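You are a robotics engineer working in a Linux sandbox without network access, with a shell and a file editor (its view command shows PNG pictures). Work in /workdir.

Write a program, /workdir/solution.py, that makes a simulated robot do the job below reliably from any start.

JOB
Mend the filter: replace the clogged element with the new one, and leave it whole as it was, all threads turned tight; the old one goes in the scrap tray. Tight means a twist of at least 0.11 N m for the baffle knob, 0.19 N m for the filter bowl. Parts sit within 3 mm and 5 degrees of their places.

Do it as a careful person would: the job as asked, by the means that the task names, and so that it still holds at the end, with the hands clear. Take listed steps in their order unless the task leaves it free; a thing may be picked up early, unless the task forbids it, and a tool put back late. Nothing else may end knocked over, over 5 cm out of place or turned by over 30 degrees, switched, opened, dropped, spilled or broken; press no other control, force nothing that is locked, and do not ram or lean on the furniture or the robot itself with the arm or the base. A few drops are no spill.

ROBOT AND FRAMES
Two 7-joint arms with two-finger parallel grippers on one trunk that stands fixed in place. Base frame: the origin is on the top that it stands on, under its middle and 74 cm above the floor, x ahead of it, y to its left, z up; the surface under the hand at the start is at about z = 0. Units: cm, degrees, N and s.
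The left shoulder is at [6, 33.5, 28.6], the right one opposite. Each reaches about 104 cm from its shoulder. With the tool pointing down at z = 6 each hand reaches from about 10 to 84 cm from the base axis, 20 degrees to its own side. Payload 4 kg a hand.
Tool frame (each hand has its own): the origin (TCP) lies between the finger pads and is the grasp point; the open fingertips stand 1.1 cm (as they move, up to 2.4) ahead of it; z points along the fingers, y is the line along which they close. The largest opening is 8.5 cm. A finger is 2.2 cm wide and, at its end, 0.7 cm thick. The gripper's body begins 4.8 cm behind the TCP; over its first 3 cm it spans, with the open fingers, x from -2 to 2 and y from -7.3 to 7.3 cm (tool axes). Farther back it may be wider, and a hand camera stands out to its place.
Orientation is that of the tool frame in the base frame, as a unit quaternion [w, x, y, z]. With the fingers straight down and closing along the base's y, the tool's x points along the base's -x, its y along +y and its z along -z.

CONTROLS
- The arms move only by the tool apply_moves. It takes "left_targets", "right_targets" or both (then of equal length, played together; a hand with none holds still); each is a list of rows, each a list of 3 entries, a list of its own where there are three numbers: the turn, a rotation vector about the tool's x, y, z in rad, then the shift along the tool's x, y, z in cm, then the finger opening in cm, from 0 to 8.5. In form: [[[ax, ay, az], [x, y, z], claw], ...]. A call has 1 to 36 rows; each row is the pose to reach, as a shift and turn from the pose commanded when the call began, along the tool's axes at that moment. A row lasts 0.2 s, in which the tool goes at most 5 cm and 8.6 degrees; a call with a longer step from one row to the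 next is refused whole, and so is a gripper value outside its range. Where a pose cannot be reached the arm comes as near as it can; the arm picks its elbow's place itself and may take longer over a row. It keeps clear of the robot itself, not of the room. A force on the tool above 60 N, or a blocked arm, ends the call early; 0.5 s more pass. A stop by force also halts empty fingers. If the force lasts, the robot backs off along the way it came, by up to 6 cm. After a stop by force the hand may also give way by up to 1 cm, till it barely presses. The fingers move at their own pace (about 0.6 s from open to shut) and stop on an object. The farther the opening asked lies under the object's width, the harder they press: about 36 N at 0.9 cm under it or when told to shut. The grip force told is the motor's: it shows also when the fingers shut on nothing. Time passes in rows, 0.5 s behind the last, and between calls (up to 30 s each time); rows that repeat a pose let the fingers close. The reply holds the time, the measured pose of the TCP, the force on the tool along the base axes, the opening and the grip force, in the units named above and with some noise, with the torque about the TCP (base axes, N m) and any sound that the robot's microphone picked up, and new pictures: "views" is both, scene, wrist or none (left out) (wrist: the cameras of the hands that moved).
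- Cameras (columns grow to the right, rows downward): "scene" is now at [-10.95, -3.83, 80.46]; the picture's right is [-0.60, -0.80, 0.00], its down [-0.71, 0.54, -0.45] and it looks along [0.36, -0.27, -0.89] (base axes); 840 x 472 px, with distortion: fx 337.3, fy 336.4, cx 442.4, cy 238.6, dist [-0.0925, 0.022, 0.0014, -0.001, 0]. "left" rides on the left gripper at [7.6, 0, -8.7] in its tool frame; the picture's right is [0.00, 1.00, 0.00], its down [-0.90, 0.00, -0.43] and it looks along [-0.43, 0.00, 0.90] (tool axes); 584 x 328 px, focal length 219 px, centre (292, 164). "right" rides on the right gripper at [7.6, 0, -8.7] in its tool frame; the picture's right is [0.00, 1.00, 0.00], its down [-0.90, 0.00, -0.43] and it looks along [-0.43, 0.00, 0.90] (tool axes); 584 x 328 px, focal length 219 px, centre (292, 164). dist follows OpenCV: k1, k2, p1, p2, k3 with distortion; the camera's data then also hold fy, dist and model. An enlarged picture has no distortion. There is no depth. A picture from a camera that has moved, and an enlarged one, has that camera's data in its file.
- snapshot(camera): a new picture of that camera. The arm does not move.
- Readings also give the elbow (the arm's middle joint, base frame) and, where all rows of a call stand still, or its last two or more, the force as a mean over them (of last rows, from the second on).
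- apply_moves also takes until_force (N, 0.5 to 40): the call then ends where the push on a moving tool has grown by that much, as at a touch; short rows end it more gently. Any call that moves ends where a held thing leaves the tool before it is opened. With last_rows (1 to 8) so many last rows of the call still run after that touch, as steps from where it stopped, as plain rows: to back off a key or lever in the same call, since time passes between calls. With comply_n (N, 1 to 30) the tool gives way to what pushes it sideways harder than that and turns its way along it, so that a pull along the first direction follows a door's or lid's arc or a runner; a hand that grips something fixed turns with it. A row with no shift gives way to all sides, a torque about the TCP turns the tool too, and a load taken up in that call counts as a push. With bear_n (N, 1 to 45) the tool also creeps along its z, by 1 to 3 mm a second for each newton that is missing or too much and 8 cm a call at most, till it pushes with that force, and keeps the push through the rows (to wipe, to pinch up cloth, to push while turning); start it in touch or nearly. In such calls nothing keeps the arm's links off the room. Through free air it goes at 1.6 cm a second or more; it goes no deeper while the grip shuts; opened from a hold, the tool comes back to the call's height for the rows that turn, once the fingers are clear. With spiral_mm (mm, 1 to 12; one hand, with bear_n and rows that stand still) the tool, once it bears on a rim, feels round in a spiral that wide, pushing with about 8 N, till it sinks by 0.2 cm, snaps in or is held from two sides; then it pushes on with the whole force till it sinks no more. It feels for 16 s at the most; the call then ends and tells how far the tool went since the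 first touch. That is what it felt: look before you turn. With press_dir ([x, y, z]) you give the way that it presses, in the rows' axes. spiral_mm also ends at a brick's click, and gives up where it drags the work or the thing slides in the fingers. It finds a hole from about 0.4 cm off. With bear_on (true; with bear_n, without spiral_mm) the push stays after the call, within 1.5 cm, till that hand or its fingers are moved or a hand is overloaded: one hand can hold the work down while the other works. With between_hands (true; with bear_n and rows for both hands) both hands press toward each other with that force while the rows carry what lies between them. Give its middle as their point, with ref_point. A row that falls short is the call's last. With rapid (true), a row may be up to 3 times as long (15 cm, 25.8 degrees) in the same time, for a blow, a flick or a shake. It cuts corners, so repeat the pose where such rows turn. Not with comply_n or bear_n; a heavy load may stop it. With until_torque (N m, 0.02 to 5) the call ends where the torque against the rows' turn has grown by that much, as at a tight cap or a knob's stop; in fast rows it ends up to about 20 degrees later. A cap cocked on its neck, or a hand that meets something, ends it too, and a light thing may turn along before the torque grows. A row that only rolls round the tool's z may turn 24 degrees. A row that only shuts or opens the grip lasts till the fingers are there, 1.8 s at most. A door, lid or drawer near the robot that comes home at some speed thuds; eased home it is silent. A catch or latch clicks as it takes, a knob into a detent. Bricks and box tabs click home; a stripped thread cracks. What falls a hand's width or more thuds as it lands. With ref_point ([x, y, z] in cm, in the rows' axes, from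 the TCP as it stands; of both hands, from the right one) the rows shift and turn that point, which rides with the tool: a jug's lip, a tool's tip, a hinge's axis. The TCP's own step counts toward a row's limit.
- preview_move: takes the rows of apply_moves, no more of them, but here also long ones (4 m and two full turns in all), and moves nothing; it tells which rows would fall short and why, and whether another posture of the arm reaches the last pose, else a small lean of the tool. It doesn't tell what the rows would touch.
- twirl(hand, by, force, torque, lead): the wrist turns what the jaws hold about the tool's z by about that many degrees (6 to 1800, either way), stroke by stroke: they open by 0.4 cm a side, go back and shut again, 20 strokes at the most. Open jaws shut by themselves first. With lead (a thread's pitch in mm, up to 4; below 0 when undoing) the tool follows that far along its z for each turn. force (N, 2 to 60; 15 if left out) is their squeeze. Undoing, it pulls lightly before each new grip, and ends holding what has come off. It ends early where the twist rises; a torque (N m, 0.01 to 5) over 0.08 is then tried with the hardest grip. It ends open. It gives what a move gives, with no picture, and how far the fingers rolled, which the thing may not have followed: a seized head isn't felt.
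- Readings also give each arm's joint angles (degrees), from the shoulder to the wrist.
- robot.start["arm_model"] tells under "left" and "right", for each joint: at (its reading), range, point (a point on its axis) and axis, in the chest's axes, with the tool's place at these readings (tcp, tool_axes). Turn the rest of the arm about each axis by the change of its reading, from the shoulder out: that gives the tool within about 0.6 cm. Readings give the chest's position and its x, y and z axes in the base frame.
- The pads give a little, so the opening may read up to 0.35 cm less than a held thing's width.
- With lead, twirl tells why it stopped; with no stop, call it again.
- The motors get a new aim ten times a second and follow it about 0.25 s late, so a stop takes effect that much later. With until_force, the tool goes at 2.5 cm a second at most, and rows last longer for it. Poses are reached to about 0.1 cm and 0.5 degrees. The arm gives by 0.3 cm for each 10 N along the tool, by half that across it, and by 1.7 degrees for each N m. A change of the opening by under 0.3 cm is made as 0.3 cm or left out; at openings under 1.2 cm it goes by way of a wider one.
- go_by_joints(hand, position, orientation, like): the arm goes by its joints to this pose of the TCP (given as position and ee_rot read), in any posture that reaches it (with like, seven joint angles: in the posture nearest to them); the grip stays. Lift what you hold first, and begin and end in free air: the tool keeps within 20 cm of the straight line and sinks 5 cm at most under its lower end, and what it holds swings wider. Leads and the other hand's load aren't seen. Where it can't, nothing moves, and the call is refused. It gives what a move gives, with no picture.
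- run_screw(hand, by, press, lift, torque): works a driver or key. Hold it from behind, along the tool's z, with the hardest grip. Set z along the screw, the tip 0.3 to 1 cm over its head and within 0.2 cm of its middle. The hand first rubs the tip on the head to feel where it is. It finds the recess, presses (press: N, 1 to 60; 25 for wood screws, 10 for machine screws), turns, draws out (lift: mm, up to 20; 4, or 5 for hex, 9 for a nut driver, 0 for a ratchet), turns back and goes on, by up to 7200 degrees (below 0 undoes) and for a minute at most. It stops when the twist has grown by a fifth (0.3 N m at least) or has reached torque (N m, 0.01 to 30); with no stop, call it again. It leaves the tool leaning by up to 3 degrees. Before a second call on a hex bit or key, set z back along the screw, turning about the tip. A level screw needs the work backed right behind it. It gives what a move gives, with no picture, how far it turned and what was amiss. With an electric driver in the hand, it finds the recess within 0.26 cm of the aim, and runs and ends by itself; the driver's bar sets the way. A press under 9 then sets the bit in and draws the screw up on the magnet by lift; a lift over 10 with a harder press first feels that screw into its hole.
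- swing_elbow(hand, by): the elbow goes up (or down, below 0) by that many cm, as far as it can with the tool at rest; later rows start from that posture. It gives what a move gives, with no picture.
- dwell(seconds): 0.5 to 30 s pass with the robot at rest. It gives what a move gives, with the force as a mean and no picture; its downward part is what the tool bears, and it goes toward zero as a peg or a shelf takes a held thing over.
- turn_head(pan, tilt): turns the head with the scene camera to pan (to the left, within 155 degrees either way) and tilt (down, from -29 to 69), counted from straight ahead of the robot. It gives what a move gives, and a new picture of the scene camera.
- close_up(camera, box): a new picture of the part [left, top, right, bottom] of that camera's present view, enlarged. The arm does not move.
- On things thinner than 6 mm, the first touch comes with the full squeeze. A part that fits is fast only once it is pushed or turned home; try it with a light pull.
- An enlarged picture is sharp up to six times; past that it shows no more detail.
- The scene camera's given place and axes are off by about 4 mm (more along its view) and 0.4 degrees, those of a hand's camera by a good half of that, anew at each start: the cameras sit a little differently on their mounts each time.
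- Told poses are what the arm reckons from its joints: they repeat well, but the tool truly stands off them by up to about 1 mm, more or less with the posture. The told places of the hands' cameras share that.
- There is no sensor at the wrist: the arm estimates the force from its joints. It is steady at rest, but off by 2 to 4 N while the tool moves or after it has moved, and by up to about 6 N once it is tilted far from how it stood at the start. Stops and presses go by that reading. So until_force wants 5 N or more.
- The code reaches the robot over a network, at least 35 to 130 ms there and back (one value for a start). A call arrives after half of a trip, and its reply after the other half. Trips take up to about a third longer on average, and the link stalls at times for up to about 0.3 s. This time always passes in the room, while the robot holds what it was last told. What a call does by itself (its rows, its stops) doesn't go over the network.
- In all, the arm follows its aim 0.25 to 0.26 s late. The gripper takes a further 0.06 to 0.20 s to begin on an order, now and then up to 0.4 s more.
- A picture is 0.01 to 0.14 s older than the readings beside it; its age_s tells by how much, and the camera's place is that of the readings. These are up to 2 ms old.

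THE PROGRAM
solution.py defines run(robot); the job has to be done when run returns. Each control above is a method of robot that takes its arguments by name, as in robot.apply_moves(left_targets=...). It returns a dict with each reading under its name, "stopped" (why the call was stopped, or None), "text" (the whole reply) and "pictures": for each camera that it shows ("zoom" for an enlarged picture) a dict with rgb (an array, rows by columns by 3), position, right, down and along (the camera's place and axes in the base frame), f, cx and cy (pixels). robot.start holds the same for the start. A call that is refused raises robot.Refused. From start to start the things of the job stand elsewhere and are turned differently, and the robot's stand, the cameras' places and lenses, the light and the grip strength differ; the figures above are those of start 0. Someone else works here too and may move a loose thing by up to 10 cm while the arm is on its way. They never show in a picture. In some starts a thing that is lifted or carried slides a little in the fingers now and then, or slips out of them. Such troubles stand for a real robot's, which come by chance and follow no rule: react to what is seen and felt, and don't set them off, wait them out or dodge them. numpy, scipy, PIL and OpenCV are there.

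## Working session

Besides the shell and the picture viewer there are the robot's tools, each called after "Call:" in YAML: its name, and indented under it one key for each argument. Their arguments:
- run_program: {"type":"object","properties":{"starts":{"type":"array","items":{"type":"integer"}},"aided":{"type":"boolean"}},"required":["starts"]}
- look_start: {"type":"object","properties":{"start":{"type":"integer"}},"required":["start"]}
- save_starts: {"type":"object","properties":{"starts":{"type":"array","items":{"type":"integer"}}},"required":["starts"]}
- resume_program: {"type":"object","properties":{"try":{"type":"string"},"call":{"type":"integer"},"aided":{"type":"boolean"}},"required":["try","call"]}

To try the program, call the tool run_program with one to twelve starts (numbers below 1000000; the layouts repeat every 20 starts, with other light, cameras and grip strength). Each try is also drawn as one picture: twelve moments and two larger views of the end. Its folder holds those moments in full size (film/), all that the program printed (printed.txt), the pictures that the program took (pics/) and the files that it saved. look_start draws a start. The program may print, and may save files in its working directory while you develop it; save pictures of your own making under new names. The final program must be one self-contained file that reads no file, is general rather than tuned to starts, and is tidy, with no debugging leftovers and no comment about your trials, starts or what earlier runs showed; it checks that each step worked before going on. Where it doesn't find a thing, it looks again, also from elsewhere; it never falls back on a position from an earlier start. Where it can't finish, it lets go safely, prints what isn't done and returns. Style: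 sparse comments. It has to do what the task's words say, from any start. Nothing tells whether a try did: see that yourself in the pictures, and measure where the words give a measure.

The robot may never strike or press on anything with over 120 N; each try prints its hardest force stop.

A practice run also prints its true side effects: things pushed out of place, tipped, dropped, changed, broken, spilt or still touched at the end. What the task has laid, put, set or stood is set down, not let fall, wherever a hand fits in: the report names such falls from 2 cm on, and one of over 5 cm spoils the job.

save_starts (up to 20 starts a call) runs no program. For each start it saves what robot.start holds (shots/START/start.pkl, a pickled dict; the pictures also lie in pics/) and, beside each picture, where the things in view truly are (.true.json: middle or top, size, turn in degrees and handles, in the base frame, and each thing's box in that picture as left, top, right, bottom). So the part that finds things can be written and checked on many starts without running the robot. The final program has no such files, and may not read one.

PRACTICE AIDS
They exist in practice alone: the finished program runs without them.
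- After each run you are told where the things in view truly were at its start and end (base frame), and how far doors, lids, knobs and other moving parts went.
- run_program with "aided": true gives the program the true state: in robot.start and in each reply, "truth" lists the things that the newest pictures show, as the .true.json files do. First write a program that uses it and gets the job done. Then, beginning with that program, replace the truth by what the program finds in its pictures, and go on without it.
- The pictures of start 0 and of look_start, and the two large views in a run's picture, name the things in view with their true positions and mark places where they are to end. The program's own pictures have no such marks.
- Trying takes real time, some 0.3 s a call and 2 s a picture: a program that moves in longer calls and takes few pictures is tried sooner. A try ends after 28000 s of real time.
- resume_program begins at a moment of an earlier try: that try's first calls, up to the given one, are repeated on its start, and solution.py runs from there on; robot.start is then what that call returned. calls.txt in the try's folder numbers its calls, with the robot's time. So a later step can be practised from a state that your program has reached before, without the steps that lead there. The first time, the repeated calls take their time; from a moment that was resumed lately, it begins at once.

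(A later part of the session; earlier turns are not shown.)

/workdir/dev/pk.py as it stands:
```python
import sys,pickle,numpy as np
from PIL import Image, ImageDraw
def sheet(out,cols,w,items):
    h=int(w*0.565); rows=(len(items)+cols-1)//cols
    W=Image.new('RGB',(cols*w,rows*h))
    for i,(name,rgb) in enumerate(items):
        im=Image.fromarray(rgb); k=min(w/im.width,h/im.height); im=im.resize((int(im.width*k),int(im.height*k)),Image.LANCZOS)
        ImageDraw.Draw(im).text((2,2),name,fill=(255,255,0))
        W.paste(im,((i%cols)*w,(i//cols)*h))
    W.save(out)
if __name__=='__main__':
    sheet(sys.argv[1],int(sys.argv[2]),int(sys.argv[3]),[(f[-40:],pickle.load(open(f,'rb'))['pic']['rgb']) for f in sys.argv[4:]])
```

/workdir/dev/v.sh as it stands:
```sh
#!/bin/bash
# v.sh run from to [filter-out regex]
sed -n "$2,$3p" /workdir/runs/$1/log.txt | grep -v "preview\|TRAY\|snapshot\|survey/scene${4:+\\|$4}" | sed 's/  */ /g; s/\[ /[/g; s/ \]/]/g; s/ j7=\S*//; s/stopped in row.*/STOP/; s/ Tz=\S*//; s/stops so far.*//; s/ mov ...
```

Call:
run_program:
  starts: [313,321,323,325,326,327,336,337,339,340]
  aided: true

```text
start 313: the program ran to its end; ended at 594 s after 387 calls; force stops 0; side effects: none; picture: runs/019_start313/film.png
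truly, at the start (base frame, cm): new element middle [31.2, 6.0, 1.8], turned 7.0 degrees; filter bowl middle [21.0, 3.0, 9.2], turned -90.0 degrees; bowl guard middle [21.0, 3.0, 8.8], turned -90.0 degrees; scrap tray top [21.4, -21.5, 0.4], turned -128.0 degrees; leaflet middle [48.4, -0.7, 13.3], turned -84.0 degrees; push-in bulb middle [40.5, 38.1, 3.2], turned -90.0 degrees; socket sleeve middle [34.4, 37.8, 1.3], turned -90.0 degrees; scrap tray middle [21.4, -21.5, 1.4], turned -128.0 degrees; push-in bulb middle [40.5, 43.9, 3.2], turned -90.0 degrees
truly, at the end (base frame, cm): swirl ring middle [21.0, 3.0, 5.3], turned -90.0 degrees; new element middle [21.0, 3.0, 7.8], turned -18.0 degrees; baffle knob middle [21.0, 3.0, 10.4], turned 118.0 degrees; filter bowl middle [21.0, 3.0, 9.2], turned -64.0 degrees; bowl guard middle [21.0, 3.0, 8.8], turned -93.0 degrees; clogged element middle [21.3, -21.7, 2.2], turned -75.0 degrees; scrap tray top [21.4, -21.5, 0.4], turned -128.0 degrees; leaflet middle [48.4, -0.7, 13.3], turned -84.0 degrees; scrap tray middle [21.4, -21.5, 1.4], turned -128.0 degrees; push-in bulb middle [40.5, 43.9, 3.2], turned -90.0 degrees; push-in bulb middle [40.5, 38.1, 3.2], turned -90.0 degrees; push-in bulb middle [40.5, 49.7, 3.2], turned -90.0 degrees; socket sleeve middle [34.1, 43.6, 1.3], turned -90.0 degrees; socket sleeve middle [34.4, 37.8, 1.3], turned -90.0 degrees; push-in bulb middle [40.5, 55.5, 3.2], turned -90.0 degrees; socket sleeve middle [33.8, 49.4, 1.3], turned -90.0 degrees
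The bowl: it slipped out of the fingers.
The new element: it slipped out of the fingers.
The filter is mended.
time 594.4

start 321: the program ran to its end; ended at 477 s after 362 calls; force stops 0; side effects: trap scrap tipped; trap element old is still touched; trap scrap is still touched; picture: runs/019_start321/film.png
truly, at the start (base frame, cm): new element middle [28.8, 5.7, 1.8], turned 101.0 degrees; baffle knob middle [21.0, 3.0, 10.4], turned -90.0 degrees; filter bowl middle [21.0, 3.0, 9.2], turned -90.0 degrees; bowl guard middle [21.0, 3.0, 8.8], turned -90.0 degrees; scrap tray top [22.3, -15.2, 0.4], turned -105.0 degrees; leaflet middle [52.0, -2.7, 13.3], turned -74.0 degrees; push-in bulb middle [40.5, 38.1, 3.2], turned -90.0 degrees; socket sleeve middle [34.4, 37.8, 1.3], turned -90.0 degrees; push-in bulb middle [40.5, 43.9, 3.2], turned -90.0 degrees; scrap tray middle [22.3, -15.2, 1.4], turned -105.0 degrees; socket sleeve middle [34.1, 43.6, 1.3], turned -90.0 degrees
truly, at the end (base frame, cm): swirl ring middle [21.0, 2.9, 5.3], turned -90.0 degrees; new element middle [28.8, 5.7, 1.8], turned 101.0 degrees; baffle knob middle [28.9, 13.9, 0.8], turned 170.0 degrees; filter bowl middle [12.0, 15.1, 4.6], turned -23.0 degrees; bowl guard middle [32.0, -4.2, 4.2], turned -91.0 degrees; clogged element middle [23.4, 8.9, 14.2], turned -140.0 degrees; scrap tray top [18.5, 9.3, 15.0], turned 25.0 degrees; scrap tray middle [18.8, 8.6, 14.3], turned 25.0 degrees; leaflet middle [52.8, -2.3, 13.3], turned -76.0 degrees; socket sleeve middle [34.4, 37.8, 1.3], turned -90.0 degrees; push-in bulb middle [40.5, 38.1, 3.2], turned -90.0 degrees; push-in bulb middle [40.5, 43.9, 3.2], turned -90.0 degrees; push-in bulb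 middle [40.5, 49.7, 3.2], turned -90.0 degrees; spacer ring middle [28.2, 44.1, 0.5], turned -90.0 degrees; socket sleeve middle [34.1, 43.6, 1.3], turned -90.0 degrees; push-in bulb middle [40.5, 55.5, 3.2], turned -90.0 degrees
The knob: it slipped out of the fingers.
The clogged element: it slipped out of the fingers.
The clogged element: the fingers did not close on it.
The clogged element: something is in the way of the fingers.
The clogged element: the place is out of reach.
The clogged element: the hand did not get there.
The clogged element: the hand did not get there.
The clogged element: the hand did not get there.
The clogged element: the hand did not get there.
The clogged element: the hand did not get there.
Stopped: the clogged element keeps giving trouble. Not done: take out the clogged element, put in the new element, screw on the knob, screw on the bowl, put back the guard, scrap the clogged element.
While letting go: something is in the way under it.
While letting go: something is in the way under it.
While letting go: the hand did not get there.
time 477.0

start 323: the program ran to its end; ended at 618 s after 396 calls; force stops 0; side effects: none; picture: runs/019_start323/film.png
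truly, at the start (base frame, cm): new element middle [31.6, -1.5, 1.8], turned 127.0 degrees; filter bowl middle [21.0, -7.0, 9.2], turned -90.0 degrees; bowl guard middle [21.0, -7.0, 8.8], turned -90.0 degrees; scrap tray top [38.7, -18.8, 0.4], turned -66.0 degrees; leaflet middle [57.3, 4.1, 13.3], turned -91.0 degrees; push-in bulb middle [40.5, 28.1, 3.2], turned -90.0 degrees; socket sleeve middle [34.4, 27.8, 1.3], turned -90.0 degrees; push-in bulb middle [40.5, 33.9, 3.2], turned -90.0 degrees; scrap tray middle [38.7, -18.8, 1.4], turned -66.0 degrees; socket sleeve middle [34.1, 33.6, 1.3], turned -90.0 degrees; push-in bulb middle [40.5, 39.7, 3.2], turned -90.0 degrees; spacer ring middle [28.2, 34.1, 0.5], turned -90.0 degrees
truly, at the end (base frame, cm): swirl ring middle [21.0, -7.0, 5.3], turned -90.0 degrees; new element middle [21.0, -7.0, 7.8], turned 127.0 degrees; baffle knob middle [21.0, -7.0, 10.4], turned -180.0 degrees; filter bowl middle [21.0, -7.0, 9.2], turned -18.0 degrees; bowl guard middle [21.0, -7.0, 8.8], turned -90.0 degrees; clogged element middle [39.3, -18.9, 2.2], turned -90.0 degrees; scrap tray top [38.7, -18.8, 0.4], turned -66.0 degrees; scrap tray middle [38.7, -18.8, 1.4], turned -66.0 degrees; push-in bulb middle [40.5, 39.7, 3.2], turned -90.0 degrees; push-in bulb middle [40.5, 45.5, 3.2], turned -90.0 degrees; push-in bulb middle [40.5, 33.9, 3.2], turned -90.0 degrees; socket sleeve middle [33.8, 39.4, 1.3], turned -90.0 degrees; socket sleeve middle [33.5, 45.2, 1.3], turned -90.0 degrees; push-in bulb middle [40.5, 28.1, 3.2], turned -90.0 degrees; leaflet middle [56.9, 55.0, 13.3], turned -90.0 degrees; socket sleeve middle [34.1, 33.6, 1.3], turned -90.0 degrees
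The bowl: it slipped out of the fingers.
The knob: it slipped out of the fingers.
The filter is mended.
time 617.6

start 325: the program ran to its end; ended at 667 s after 646 calls; force stops 0; side effects: trap element old on the floor; trap element old was dropped, not set down; picture: runs/019_start325/film.png
truly, at the start (base frame, cm): new element middle [36.7, 1.1, 1.8], turned 42.0 degrees; baffle knob middle [26.0, -7.0, 10.4], turned -90.0 degrees; filter bowl middle [26.0, -7.0, 9.2], turned -90.0 degrees; bowl guard middle [26.0, -7.0, 8.8], turned -90.0 degrees; scrap tray top [29.2, -24.0, 0.4], turned -83.0 degrees; leaflet middle [55.4, -10.8, 13.3], turned -85.0 degrees; scrap tray middle [29.2, -24.0, 1.4], turned -83.0 degrees; push-in bulb middle [45.5, 28.1, 3.2], turned -90.0 degrees; socket sleeve middle [39.4, 27.8, 1.3], turned -90.0 degrees; push-in bulb middle [45.5, 33.9, 3.2], turned -90.0 degrees; socket sleeve middle [39.1, 33.6, 1.3], turned -90.0 degrees
truly, at the end (base frame, cm): swirl ring middle [26.0, -7.0, 5.3], turned -90.0 degrees; new element middle [25.9, -7.0, 7.8], turned 48.0 degrees; baffle knob middle [38.8, -0.2, 1.5], turned 152.0 degrees; filter bowl middle [38.3, -11.7, 4.6], turned -29.0 degrees; bowl guard middle [26.1, 8.2, 4.2], turned -91.0 degrees; scrap tray top [29.2, -24.1, 0.4], turned -82.0 degrees; leaflet middle [55.4, -10.8, 13.3], turned -85.0 degrees; scrap tray middle [29.2, -24.1, 1.4], turned -82.0 degrees; push-in bulb middle [45.5, 28.1, 3.2], turned -90.0 degrees; socket sleeve middle [39.4, 27.8, 1.3], turned -90.0 degrees; push-in bulb middle [45.5, 39.7, 3.2], turned -90.0 degrees; push-in bulb middle [45.5, 45.5, 3.2], turned -90.0 degrees; push-in bulb middle [45.5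, 33.9, 3.2], turned -90.0 degrees; socket sleeve middle [38.8, 39.4, 1.3], turned -90.0 degrees; socket sleeve middle [38.5, 45.2, 1.3], turned -90.0 degrees; socket sleeve middle [39.1, 33.6, 1.3], turned -90.0 degrees
The knob: it slipped out of the fingers.
The knob: it slipped out of the fingers.
The clogged element: it slipped out of the fingers.
The knob: it slipped out of the fingers.
The knob: there is no room to put it down.
The knob: it was askew in the fingers.
The knob: it was askew in the fingers.
The knob: it slipped out of the fingers.
The knob: the place is out of reach.
The knob: the place is out of reach.
The knob: the place is out of reach.
The knob: it was askew in the fingers.
Stopped: the knob keeps giving trouble. Not done: screw on the knob, screw on the bowl, put back the guard, scrap the clogged element.
time 667.1

start 326: the program ran to its end; ended at 608 s after 391 calls; force stops 0; side effects: none; picture: runs/019_start326/film.png
truly, at the start (base frame, cm): swirl ring middle [26.0, -7.0, 5.3], turned -90.0 degrees; new element middle [12.0, -1.5, 1.8], turned -111.0 degrees; filter bowl middle [26.0, -7.0, 9.2], turned -90.0 degrees; bowl guard middle [26.0, -7.0, 8.8], turned -90.0 degrees; clogged element middle [26.0, -7.0, 7.8], turned -90.0 degrees; scrap tray top [40.9, -12.4, 0.4], turned -64.0 degrees; leaflet middle [61.1, -6.7, 13.3], turned -94.0 degrees; push-in bulb middle [45.5, 28.1, 3.2], turned -90.0 degrees; socket sleeve middle [39.4, 27.8, 1.3], turned -90.0 degrees; push-in bulb middle [45.5, 33.9, 3.2], turned -90.0 degrees; scrap tray middle [40.9, -12.4, 1.4], turned -64.0 degrees; socket sleeve middle [39.1, 33.6, 1.3], turned -90.0 degrees; push-in bulb middle [45.5, 39.7, 3.2], turned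 -90.0 degrees; spacer ring middle [33.2, 34.1, 0.5], turned -90.0 degrees; socket sleeve middle [38.8, 39.4, 1.3], turned -90.0 degrees
truly, at the end (base frame, cm): swirl ring middle [26.0, -7.0, 5.3], turned -90.0 degrees; new element middle [26.0, -7.0, 7.8], turned -111.0 degrees; baffle knob middle [26.0, -7.0, 10.4], turned -119.0 degrees; filter bowl middle [26.0, -7.0, 9.2], turned -32.0 degrees; bowl guard middle [26.0, -7.0, 8.8], turned -92.0 degrees; clogged element middle [41.3, -12.5, 2.2], turned -90.0 degrees; scrap tray top [40.9, -12.4, 0.4], turned -64.0 degrees; scrap tray middle [40.9, -12.4, 1.4], turned -64.0 degrees; push-in bulb middle [45.5, 39.7, 3.2], turned -90.0 degrees; push-in bulb middle [45.5, 45.5, 3.2], turned -90.0 degrees; leaflet middle [61.1, -6.7, 13.3], turned -94.0 degrees; push-in bulb middle [45.5, 33.9, 3.2], turned -90.0 degrees; socket sleeve middle [38.8, 39.4, 1.3], turned -90.0 degrees; socket sleeve middle [38.5, 45.2, 1.3], turned -90.0 degrees; socket sleeve middle [39.1, 33.6, 1.3], turned -90.0 degrees; spacer ring middle [31.6, 39.8, 0.5], turned -90.0 degrees
The knob: it slipped out of the fingers.
The bowl: it slipped out of the fingers.
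The filter is mended.
time 608.3

start 327: the program ran to its end; ended at 603 s after 395 calls; force stops 0; side effects: none; picture: runs/019_start327/film.png
truly, at the start (base frame, cm): new element middle [23.1, -14.9, 1.8], turned -114.0 degrees; filter bowl middle [26.0, -2.0, 9.2], turned -90.0 degrees; bowl guard middle [26.0, -2.0, 8.8], turned -90.0 degrees; clogged element middle [26.0, -2.0, 7.8], turned -90.0 degrees; scrap tray top [38.2, -16.7, 0.4], turned -79.0 degrees; leaflet middle [55.6, -9.3, 13.3], turned -91.0 degrees; scrap tray middle [38.2, -16.7, 1.4], turned -79.0 degrees; push-in bulb middle [45.5, 33.1, 3.2], turned -90.0 degrees
truly, at the end (base frame, cm): swirl ring middle [26.0, -2.0, 5.3], turned -90.0 degrees; new element middle [26.1, -2.0, 7.8], turned -111.0 degrees; baffle knob middle [26.0, -2.0, 10.4], turned 87.0 degrees; filter bowl middle [26.0, -2.0, 9.2], turned 54.0 degrees; bowl guard middle [26.0, -2.0, 8.8], turned -92.0 degrees; clogged element middle [38.5, -17.0, 2.2], turned -90.0 degrees; scrap tray top [38.2, -16.7, 0.4], turned -79.0 degrees; scrap tray middle [38.2, -16.7, 1.4], turned -79.0 degrees; leaflet middle [55.6, -9.3, 13.3], turned -91.0 degrees; push-in bulb middle [45.5, 44.7, 3.2], turned -90.0 degrees; push-in bulb middle [45.5, 38.9, 3.2], turned -90.0 degrees; push-in bulb middle [45.5, 50.5, 3.2], turned -90.0 degrees; push-in bulb middle [45.5, 33.1, 3.2], turned -90.0 degrees; socket sleeve middle [38.8, 44.4, 1.3], turned -90.0 degrees; socket sleeve middle [39.1, 38.6, 1.3], turned -90.0 degrees; socket sleeve middle [38.5, 50.2, 1.3], turned -90.0 degrees
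The bowl: it slipped out of the fingers.
The knob: it slipped out of the fingers.
The filter is mended.
time 603.1

start 336: the program ran to its end; ended at 731 s after 476 calls; force stops 0; side effects: none; picture: runs/019_start336/film.png
truly, at the start (base frame, cm): new element middle [32.7, 5.6, 1.8], turned 122.0 degrees; baffle knob middle [26.0, -2.0, 10.4], turned -90.0 degrees; filter bowl middle [26.0, -2.0, 9.2], turned -90.0 degrees; bowl guard middle [26.0, -2.0, 8.8], turned -90.0 degrees; clogged element middle [26.0, -2.0, 7.8], turned -90.0 degrees; scrap tray top [26.0, -26.1, 0.4], turned -106.0 degrees; scrap tray middle [26.0, -26.1, 1.4], turned -106.0 degrees; leaflet middle [54.4, -3.5, 13.3], turned -82.0 degrees; push-in bulb middle [45.5, 33.1, 3.2], turned -90.0 degrees
truly, at the end (base frame, cm): swirl ring middle [26.0, -2.0, 5.3], turned -90.0 degrees; new element middle [26.0, -1.9, 7.8], turned 180.0 degrees; baffle knob middle [26.0, -2.0, 10.4], turned 178.0 degrees; filter bowl middle [26.0, -2.0, 9.2], turned -16.0 degrees; bowl guard middle [26.0, -2.0, 8.8], turned -93.0 degrees; clogged element middle [25.5, -26.2, 2.2], turned -90.0 degrees; scrap tray top [26.0, -26.1, 0.4], turned -106.0 degrees; scrap tray middle [26.0, -26.1, 1.4], turned -106.0 degrees; leaflet middle [57.8, -3.5, 13.3], turned -82.0 degrees; push-in bulb middle [45.5, 44.7, 3.2], turned -90.0 degrees; push-in bulb middle [45.5, 38.9, 3.2], turned -90.0 degrees; push-in bulb middle [45.5, 50.5, 3.2], turned -90.0 degrees; push-in bulb middle [45.5, 33.1, 3.2], turned -90.0 degrees; socket sleeve middle [38.8, 44.4, 1.3], turned -90.0 degrees; socket sleeve middle [39.1, 38.6, 1.3], turned -90.0 degrees; socket sleeve middle [38.5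, 50.2, 1.3], turned -90.0 degrees
The new element: it slipped out of the fingers.
The new element: it was askew in the fingers.
The filter is mended.
time 730.5

start 337: the program ran to its end; ended at 619 s after 400 calls; force stops 0; side effects: none; picture: runs/019_start337/film.png
truly, at the start (base frame, cm): new element middle [26.2, 10.1, 1.8], turned -75.0 degrees; baffle knob middle [26.0, -2.0, 10.4], turned -90.0 degrees; filter bowl middle [26.0, -2.0, 9.2], turned -90.0 degrees; bowl guard middle [26.0, -2.0, 8.8], turned -90.0 degrees; scrap tray top [15.7, -7.5, 0.4], turned -90.0 degrees; leaflet middle [54.8, 2.6, 13.3], turned -75.0 degrees; push-in bulb middle [45.5, 33.1, 3.2], turned -90.0 degrees; socket sleeve middle [39.4, 32.8, 1.3], turned -90.0 degrees; scrap tray middle [15.7, -7.5, 1.4], turned -90.0 degrees; push-in bulb middle [45.5, 38.9, 3.2], turned -90.0 degrees; socket sleeve middle [39.1, 38.6, 1.3], turned -90.0 degrees
truly, at the end (base frame, cm): swirl ring middle [26.0, -2.0, 5.3], turned -90.0 degrees; new element middle [26.0, -2.0, 7.8], turned -105.0 degrees; baffle knob middle [26.0, -2.0, 10.4], turned -152.0 degrees; filter bowl middle [26.0, -2.0, 9.2], turned -21.0 degrees; bowl guard middle [26.0, -2.0, 8.8], turned -94.0 degrees; clogged element middle [16.2, -7.3, 2.2], turned -115.0 degrees; scrap tray top [15.7, -7.5, 0.4], turned -90.0 degrees; scrap tray middle [15.7, -7.5, 1.4], turned -90.0 degrees; leaflet middle [54.8, 2.6, 13.3], turned -75.0 degrees; push-in bulb middle [45.5, 44.7, 3.2], turned -90.0 degrees; push-in bulb middle [45.5, 38.9, 3.2], turned -90.0 degrees; push-in bulb middle [45.5, 50.5, 3.2], turned -90.0 degrees; push-in bulb middle [45.5, 33.1, 3.2], turned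 -90.0 degrees; socket sleeve middle [38.8, 44.4, 1.3], turned -90.0 degrees; socket sleeve middle [39.1, 38.6, 1.3], turned -90.0 degrees; socket sleeve middle [38.5, 50.2, 1.3], turned -90.0 degrees
The knob: it slipped out of the fingers.
The filter is mended.
time 618.8

start 339: the program ran to its end; ended at 124 s after 446 calls; force stops 0; side effects: trap guard is still touched; picture: runs/019_start339/film.png
truly, at the start (base frame, cm): new element middle [30.1, 15.2, 1.8], turned 180.0 degrees; baffle knob middle [21.0, 3.0, 10.4], turned -90.0 degrees; filter bowl middle [21.0, 3.0, 9.2], turned -90.0 degrees; bowl guard middle [21.0, 3.0, 8.8], turned -90.0 degrees; scrap tray top [28.1, -15.8, 0.4], turned -92.0 degrees; leaflet middle [55.4, 0.8, 13.3], turned -84.0 degrees; scrap tray middle [28.1, -15.8, 1.4], turned -92.0 degrees
truly, at the end (base frame, cm): swirl ring middle [21.0, 3.0, 5.3], turned -90.0 degrees; new element middle [30.1, 15.2, 1.8], turned 180.0 degrees; baffle knob middle [21.0, 3.0, 10.4], turned -90.0 degrees; filter bowl middle [21.0, 3.0, 9.2], turned -90.0 degrees; bowl guard middle [6.5, 4.4, 2.8], turned 41.0 degrees; clogged element middle [21.0, 3.0, 7.8], turned -90.0 degrees; scrap tray top [28.1, -15.8, 0.4], turned -92.0 degrees; push-in bulb middle [40.5, 43.9, 3.2], turned -90.0 degrees; push-in bulb middle [40.5, 38.1, 3.2], turned -90.0 degrees; push-in bulb middle [40.5, 49.7, 3.2], turned -90.0 degrees; socket sleeve middle [34.1, 43.6, 1.3], turned -90.0 degrees; scrap tray middle [28.1, -15.8, 1.4], turned -92.0 degrees; socket sleeve middle [34.4, 37.8, 1.3], turned -90.0 degrees; push-in bulb middle [40.5, 55.5, 3.2], turned -90.0 degrees; socket sleeve middle [33.8, 49.4, 1.3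], turned -90.0 degrees; spacer ring middle [28.2, 44.1, 0.5], turned -90.0 degrees
The guard: it slipped out of the fingers.
The guard: the place is out of reach.
The guard: the place is out of reach.
The guard: the place is out of reach.
The guard: the place is out of reach.
The guard: the place is out of reach.
The guard: the place is out of reach.
The guard: the place is out of reach.
The guard: the place is out of reach.
Stopped: the guard keeps giving trouble. Not done: take off the guard, unscrew the bowl, unscrew the knob, take out the clogged element, put in the new element, screw on the knob, screw on the bowl, put back the guard, scrap the clogged element.
time 123.9

start 340: the program ran to its end; ended at 767 s after 411 calls; force stops 0; side effects: trap element old was dropped, not set down; picture: runs/019_start340/film.png
truly, at the start (base frame, cm): new element middle [40.1, 0.9, 1.8], turned -91.0 degrees; filter bowl middle [26.0, -2.0, 9.2], turned -90.0 degrees; bowl guard middle [26.0, -2.0, 8.8], turned -90.0 degrees; scrap tray top [12.7, -3.9, 0.4], turned -112.0 degrees; leaflet middle [57.7, -5.3, 13.3], turned -86.0 degrees; push-in bulb middle [45.5, 33.1, 3.2], turned -90.0 degrees; socket sleeve middle [39.4, 32.8, 1.3], turned -90.0 degrees; push-in bulb middle [45.5, 38.9, 3.2], turned -90.0 degrees; socket sleeve middle [39.1, 38.6, 1.3], turned -90.0 degrees; push-in bulb middle [45.5, 44.7, 3.2], turned -90.0 degrees; spacer ring middle [33.2, 39.1, 0.5], turned -90.0 degrees
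truly, at the end (base frame, cm): swirl ring middle [26.0, -2.0, 5.3], turned -87.0 degrees; new element middle [33.1, -18.9, 1.8], turned -120.0 degrees; baffle knob middle [35.0, 11.9, 0.8], turned -176.0 degrees; filter bowl middle [22.9, 13.0, 4.6], turned -17.0 degrees; bowl guard middle [37.1, -8.7, 4.2], turned -91.0 degrees; clogged element middle [26.1, -2.0, 7.8], turned -87.0 degrees; scrap tray top [12.7, -3.9, 0.4], turned -112.0 degrees; leaflet middle [57.7, -5.3, 13.3], turned -86.0 degrees; scrap tray middle [12.7, -3.9, 1.4], turned -112.0 degrees; push-in bulb middle [45.5, 44.7, 3.2], turned -90.0 degrees; push-in bulb middle [45.5, 38.9, 3.2], turned -90.0 degrees; push-in bulb middle [45.5, 50.5, 3.2], turned -90.0 degrees; push-in bulb middle [45.5, 33.1, 3.2], turned -90.0 degrees; socket sleeve middle [38.8, 44.4, 1.3], turned -90.0 degrees; socket sleeve middle [39.1, 38.6, 1.3], turned -90.0 degrees; socket sleeve middle [38.5, 50.2, 1.3], turned -90.0 degrees
The clogged element: it slipped out of the fingers.
The new element: it does not go on.
The new element: it does not go on.
The new element: it does not go on.
The new element: it does not go on.
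The new element: it does not go on.
The new element: it does not go on.
The new element: it does not go on.
The new element: it does not go on.
The new element: it does not go on.
Stopped: the new element keeps giving trouble. Not done: put in the new element, screw on the knob, screw on the bowl, put back the guard, scrap the clogged element.
time 767.3
```

```bash
cd /workdir && L=$(grep -n "slipped" runs/019_start340/log.txt | cut -d: -f1); dev/v.sh 019_start340 $((L-4)) $((L+8)) | cut -c1-150; N=$(sed -n "$L,\$p" runs/019_start340/log.txt | grep -m1 "close_up.*height_on" | cut -d' ' -f1); echo $N; echo ---- 336; L=$(grep -n "slipped" runs/019_start336/log.txt | cut -d: -f1); sed -n "$((L-2)),$((L+50))p" runs/019_start336/log.txt | grep "t=\|CHOSE\|DROP" | sed 's/  */ /g; s/ Tz.*//' | cut -c1-150; python3 dev/pk.py /tmp/s.png 1 600 runs/019_start340/d$N.pkl
```

```text
141 close_up _h/take_off/inspect_load/close 
 FIT clogged element foot=[25.99 -2.07 13.19] tilt=0.5 score=0.65 fill=0.67 err=[-0.02 -0.07 -0.01] ttilt=0 tyaw=-90.0
DROP clogged element [21.57 -2.65 16.99]
143 t=242.4 scrap/travel/_m p=[21.52 -2.67 17.02] yaw=-150 F=[0.9 1.6 0.] w=4.32 g=0.0 
PRINT The clogged element: it slipped out of the fingers.
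144 t=243.9 recover/let_go/_m p=[21.53 -2.67 17.02] yaw=-150 F=[0.9 1.6 0.] w=3.99 g=0.2 
145 t=244.6 _h/recover/_m p=[21.53 -2.67 17.02] yaw=-150 F=[0.9 1.6 -0.1] w=3.99 g=0.1 
150 t=246.8 locate/travel/_m p=[21.47 -2.64 15.99] yaw=-180 F=[1.2 0.8 0.5] w=5.02 g=0.1 
 GUESS clogged element [] [26.0, -2.0, 7.8]
 GUESS clogged element [] [26.0, -2.0, 7.8]

---- 336
DROP new element [28.17 0.47 17.03]
178 t=277.5 put_on/travel/_m p=[28.28 0.43 17.01] yaw=-150 j7=24,29,-46,106,25,56,-51 F=[ 0.5 -1. 0.6]
179 t=279.0 recover/let_go/_m p=[28.28 0.44 17. ] yaw=-150 j7=24,29,-46,106,25,56,-51 F=[ 0.7 -1. 0.4]
180 t=279.8 _h/recover/_m p=[28.28 0.44 17. ] yaw=-150 j7=24,29,-46,106,25,56,-51 F=[ 0.8 -0.9 0.6]
181 t=281.1 height_on_filter/travel/_m p=[25.88 -2.02 14.07] yaw=-150 j7=24,29,-46,114,28,48,-55 F=[-0.5 -1.9 1.7]
 FIT new element foot=[25.87 -2. 5.54] tilt=0.0 moved=[-0.04 0.07 -1.16] score=0.23 fill=0.18 err=[-2.23 -2.7 0.94] ttilt=0 tyaw=124.0
185 t=284.5 locate/travel/_m p=[25.93 -2.05 30.03] yaw=120 j7=65,9,9,98,-1,73,-116 F=[1.3 0. 0.1]
189 t=288.6 examine/travel/_m p=[30.53 0.87 8.01] yaw=180 j7=56,33,2,110,-2,37,-53 F=[-0.5 -1.6 1.4]
 CHOSE None
192 t=294.1 examine/travel/_m p=[42.55 14.04 8.07] yaw=-30 j7=36,56,-34,69,31,64,78 F=[-0.9 -1.2 1.6]
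 CHOSE None
198 t=298.3 examine/travel/_m p=[ 48.8 -24.56 19.69] yaw=-60 j7=-12,28,-34,97,17,60,93 F=[0.2 0.1 0.1]
199 t=299.1 travel/reach_down/_m p=[ 48.79 -24.47 19.65] yaw=-60 j7=-12,28,-34,97,17,60,92 F=[ 0.4 -0.2 -0.2]
200 t=304.1 travel/reach_down/lower/_m p=[ 48.77 -24.43 9.96] yaw=-60 j7=-8,36,-29,105,24,46,87 F=[ 0.1 -1.2 0.1]
201 t=305.0 travel/reach_down/lower/_m p=[ 48.9 -24.43 10.5 ] yaw=-60 j7=-8,36,-29,104,23,46,87 F=[ 0.5 -1.1 -1.7]
202 t=306.3 travel/reach_down/lower/_m p=[ 48.79 -24.46 9.67] yaw=-60 j7=-8,36,-29,105,24,45,87 F=[ 0.1 -1.4 -0.8]
203 t=307.2 travel/reach_down/lower/_m p=[ 48.82 -24.34 10.18] yaw=-60 j7=-8,36,-29,104,24,46,87 F=[-0.3 -1.9 -2.2]
204 t=308.6 travel/reach_down/lower/_m p=[ 48.87 -24.34 9.19] yaw=-60 j7=-8,37,-28,105,24,44,86 F=[-0.3 -1.2 0.1]
205 t=309.4 travel/reach_down/lower/_m p=[ 48.81 -24.42 9.74] yaw=-60 j7=-9,36,-29,105,24,45,87 F=[-0.9 -1.2 -1.2]
206 t=311.1 travel/reach_down/lower/_m p=[ 48.78 -24.42 8.37] yaw=-60 j7=-8,38,-28,106,25,43,86 F=[-0.5 -0.3 0.3]
207 t=312.0 travel/reach_down/lower/_m p=[ 48.84 -24.42 8.87] yaw=-60 j7=-8,37,-28,105,25,44,87 F=[-0.7 -1.5 -0.5]
208 t=313.5 travel/reach_down/lower/_m p=[ 48.83 -24.39 8.33] yaw=-60 j7=-8,38,-28,105,25,43,86 F=[-0.2 -1. -0.2]
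209 t=316.9 locate/travel/_m p=[25.86 -2.02 29.93] yaw=-60 j7=20,14,-47,97,11,74,51 F=[ 0.3 -2.4 0.2]
213 t=322.6 examine/travel/_m p=[30.39 0.87 7.97] yaw=180 j7=42,34,-18,110,16,39,-69 F=[ 0.3 -1.6 1.4]
 CHOSE None
216 t=326.7 examine/travel/_m p=[ 50.31 -23.55 8.01] yaw=-105 j7=-11,42,-36,102,32,46,34 F=[ 0. -1.1 1.6]
 CHOSE None
219 t=332.1 examine/travel/_m p=[43.32 14.35 8. ] yaw=-30 j7=38,60,-45,69,53,72,62 F=[-0.2 -0.8 0.9]
 CHOSE None
221 t=339.2 locate/travel/_m p=[29.99 0.07 31.91] yaw=180 j7=33,16,-28,88,8,78,-62 F=[ 1.2 -1.1 1.3]
225 t=342.1 examine/travel/_m p=[30.42 0.87 7.93] yaw=180 j7=39,35,-22,110,20,39,-73 F=[-0.6 -1.8 0.3]Traceback (most recent call last):
  File "/workdir/dev/pk.py", line 12, in <module>
    sheet(sys.argv[1],int(sys.argv[2]),int(sys.argv[3]),[(f[-40:],pickle.load(open(f,'rb'))['pic']['rgb']) for f in sys.argv[4:]])
                                                                              ~~~~^^^^^^^^
FileNotFoundError: [Errno 2] No such file or directory: 'runs/019_start340/d.pkl'
```

View /tmp/s.png

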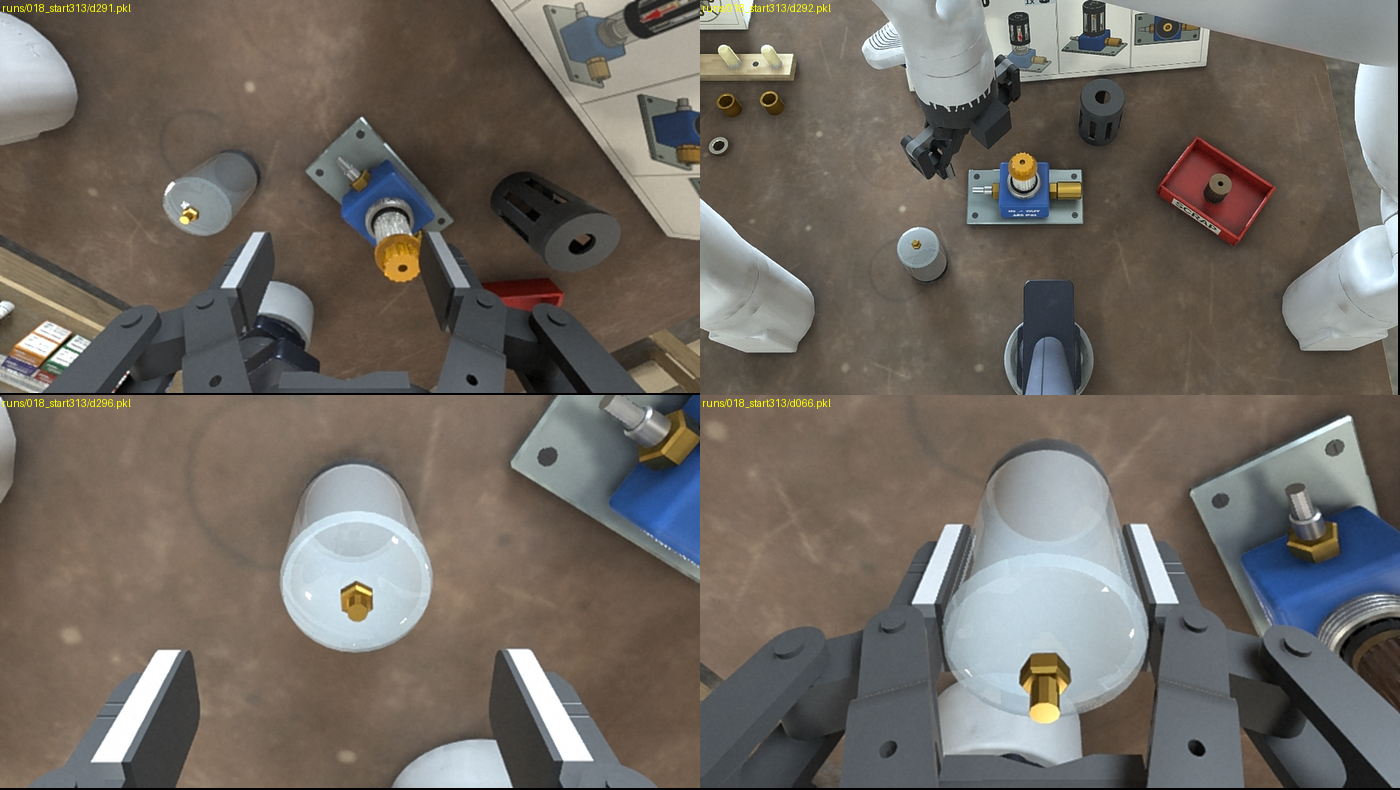

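```bash
cd /workdir && L=$(grep -n "^== knob mount" runs/019_start325/log.txt | cut -d: -f1); grep -n "DROP\|PLAN" runs/019_start325/log.txt | tr '\n' ';'; echo; sed -n "$L,\$p" runs/019_start325/log.txt | grep -B1 "CHOSE\|PRINT\|grasp" | grep "CHOSE\|PRINT\|grasp\|t=" | sed 's/  */ /g; s/ Tz=\S*//; s/ j7=\S*//; s/ F=\[[^]]*\]//; s/stopped in row.*/STOP/' | cut -c1-110 | head -48; echo; sed -n "$L,\$p" runs/019_start325/log.txt | grep "preview.*choose" | sed 's/.*(row [0-9]*: //; s/; short.*//' | sort | uniq -c | sort -rn | head -5; grep "preview.*choose" runs/019_start339/log.txt | sed 's/.*(row [0-9]*: //; s/; short.*//' | sort | uniq -c | sort -rn | head -4; grep -m3 "DROP\|CHOSE\|GUESS guard" runs/019_start339/log.txt | cut -c1-150
```

```text
1:PLAN {('clogged element', 0): 24, ('knob', 0): 19};129:DROP knob [17.72  8.67 16.11];351:DROP clogged element [ 29.65 -24.47  14.72];
 FIT knob foot=[15.49 14.55 1.6 ] tilt=180.0 moved=[-0.01 -0.15 0. ] score=0.55 fill=1.00 err=[0.49 0.25 0.01]
 CHOSE (array([15. , 14.27, 0. ]), 0, 0, 0.79)
362 t=483.3 pick_up/reach_down/lower/_m p=[15. 14.31 2.83] yaw=-150 w=4.76 g=0.1 {'until_force': 6} 
363 t=484.5 pick_up/grasp/_m p=[15. 14.31 2.82] yaw=-150 w=2.56 g=29.5 
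368 t=488.7 put_on/travel/_m p=[24.16 -3.46 16.01] yaw=-150 w=1.64 g=0.0 STOP
PRINT The knob: it slipped out of the fingers.
 FIT knob foot=[18.05 4.42 1.6 ] tilt=180.0 moved=[-0.05 0.12 0. ] score=0.83 fill=1.00 err=[ 0.05 -0.08 0.01]
 CHOSE (array([18.05, 4.42, 1.6 ]), 180, 0, 0.83)
384 t=511.1 pick_up/reach_down/lower/_m p=[17.06 4.92 2.63] yaw=-30 w=5.64 g=0.0 {'until_force': 6} 
385 t=512.3 pick_up/grasp/_m p=[17.06 4.94 2.66] yaw=-30 w=3.35 g=35.3 
PRINT The knob: there is no room to put it down.
 FIT knob foot=[17.39 8.8 1.73] tilt=108.0 moved=[-0.12 0.38 0. ] score=0.68 fill=0.99 err=[ 0.05 0.07 -0.01] 
 CHOSE (array([17.39, 8.8 , 1.73]), 108, 30, 0.68)
PRINT The knob: it was askew in the fingers.
 FIT knob foot=[17.39 8.8 1.73] tilt=108.0 moved=[-0.12 0.38 0. ] score=0.66 fill=1.00 err=[ 0.05 0.07 -0.01] 
 CHOSE (array([17.4 , 8.87, 1.73]), 108, 28, 0.67)
419 t=551.9 pick_up/reach_down/lower/_m p=[17.61 8.92 2.63] yaw=-152 w=5.64 g=0.1 {'until_force': 6} 
420 t=553.1 pick_up/grasp/_m p=[17.55 8.91 2.73] yaw=-152 w=3.28 g=35.8 
 FIT knob foot=[36.19 -0.1 1.73] tilt=108.0 moved=[ 0.24 -0.24 0. ] score=0.59 fill=1.00 err=[ 0.03 0.03 -0.01
 CHOSE (array([36.28, -0.12, 1.73]), 108, 15, 0.69)
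PRINT The knob: it was askew in the fingers.
 FIT knob foot=[36.35 -0.11 1.73] tilt=108.0 moved=[ 0.2 -0.34 0. ] score=0.59 fill=0.96 err=[ 0.19 0.03 -0.01
 CHOSE (array([36.3 , -0.15, 1.73]), 108, 15, 0.68)
450 t=589.4 pick_up/reach_down/lower/_m p=[36.91 0.01 2.75] yaw=15 w=5.64 g=0.0 {'until_force': 6} 
451 t=590.6 pick_up/grasp/_m p=[36.91 0.02 2.75] yaw=15 w=3.28 g=35.8 
459 t=596.8 set_down/travel/_m p=[37.01 5.63 5.89] yaw=-93 w=1.64 g=0.0 STOP
PRINT The knob: it slipped out of the fingers.
 FIT knob foot=[35.63 9.85 1.6 ] tilt=180.0 moved=[-0.07 0.05 0. ] score=0.83 fill=1.00 err=[-1.27 9.85 -3.69]
 CHOSE (array([35.63, 9.85, 1.6 ]), 180, 0, 0.83)
475 t=613.3 pick_up/reach_down/lower/_m p=[36.55 10.41 2.63] yaw=-150 w=5.64 g=0.0 {'until_force': 6} 
476 t=614.5 pick_up/grasp/_m p=[36.56 10.38 2.65] yaw=-150 w=3.35 g=35.3 
PRINT The knob: the place is out of reach.
PRINT The knob: the place is out of reach.
PRINT The knob: the place is out of reach.
 FIT knob foot=[38.92 0.51 1.73] tilt=108.0 moved=[ 0.38 -0.21 0. ] score=0.53 fill=1.00 err=[ 0.11 -0.04 -0.0
 CHOSE (array([38.95, 0.57, 1.73]), 108, -100, 0.79)
 FIT knob foot=[38.94 0.49 1.73] tilt=108.0 moved=[ 0.7 -0.12 0. ] score=0.47 fill=0.87 err=[ 0.74 0.24 -0.01]
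 CHOSE (array([38.93, 0.54, 1.73]), 108, -100, 0.81)
PRINT The knob: it was askew in the fingers.
PRINT Stopped: the knob keeps giving trouble. Not done: screw on the knob, screw on the bowl, put back the gua

    141 joint 6 at its end (1 is at the shoulder)
    303 the arm would meet the robot's body
     17 the arm would meet the other arm
DROP guard [18.75  6.04 21.97]
   GUESS guard [([33.2, 0.4], 0, 0.69), ([10.0, 1.7], 90, 0.67), ([20.6, 35.2], 90, 0.52), ([44.4, 12.4], 0, 0.45)] [6.5, 4.4, 2.8]
   CHOSE None
```

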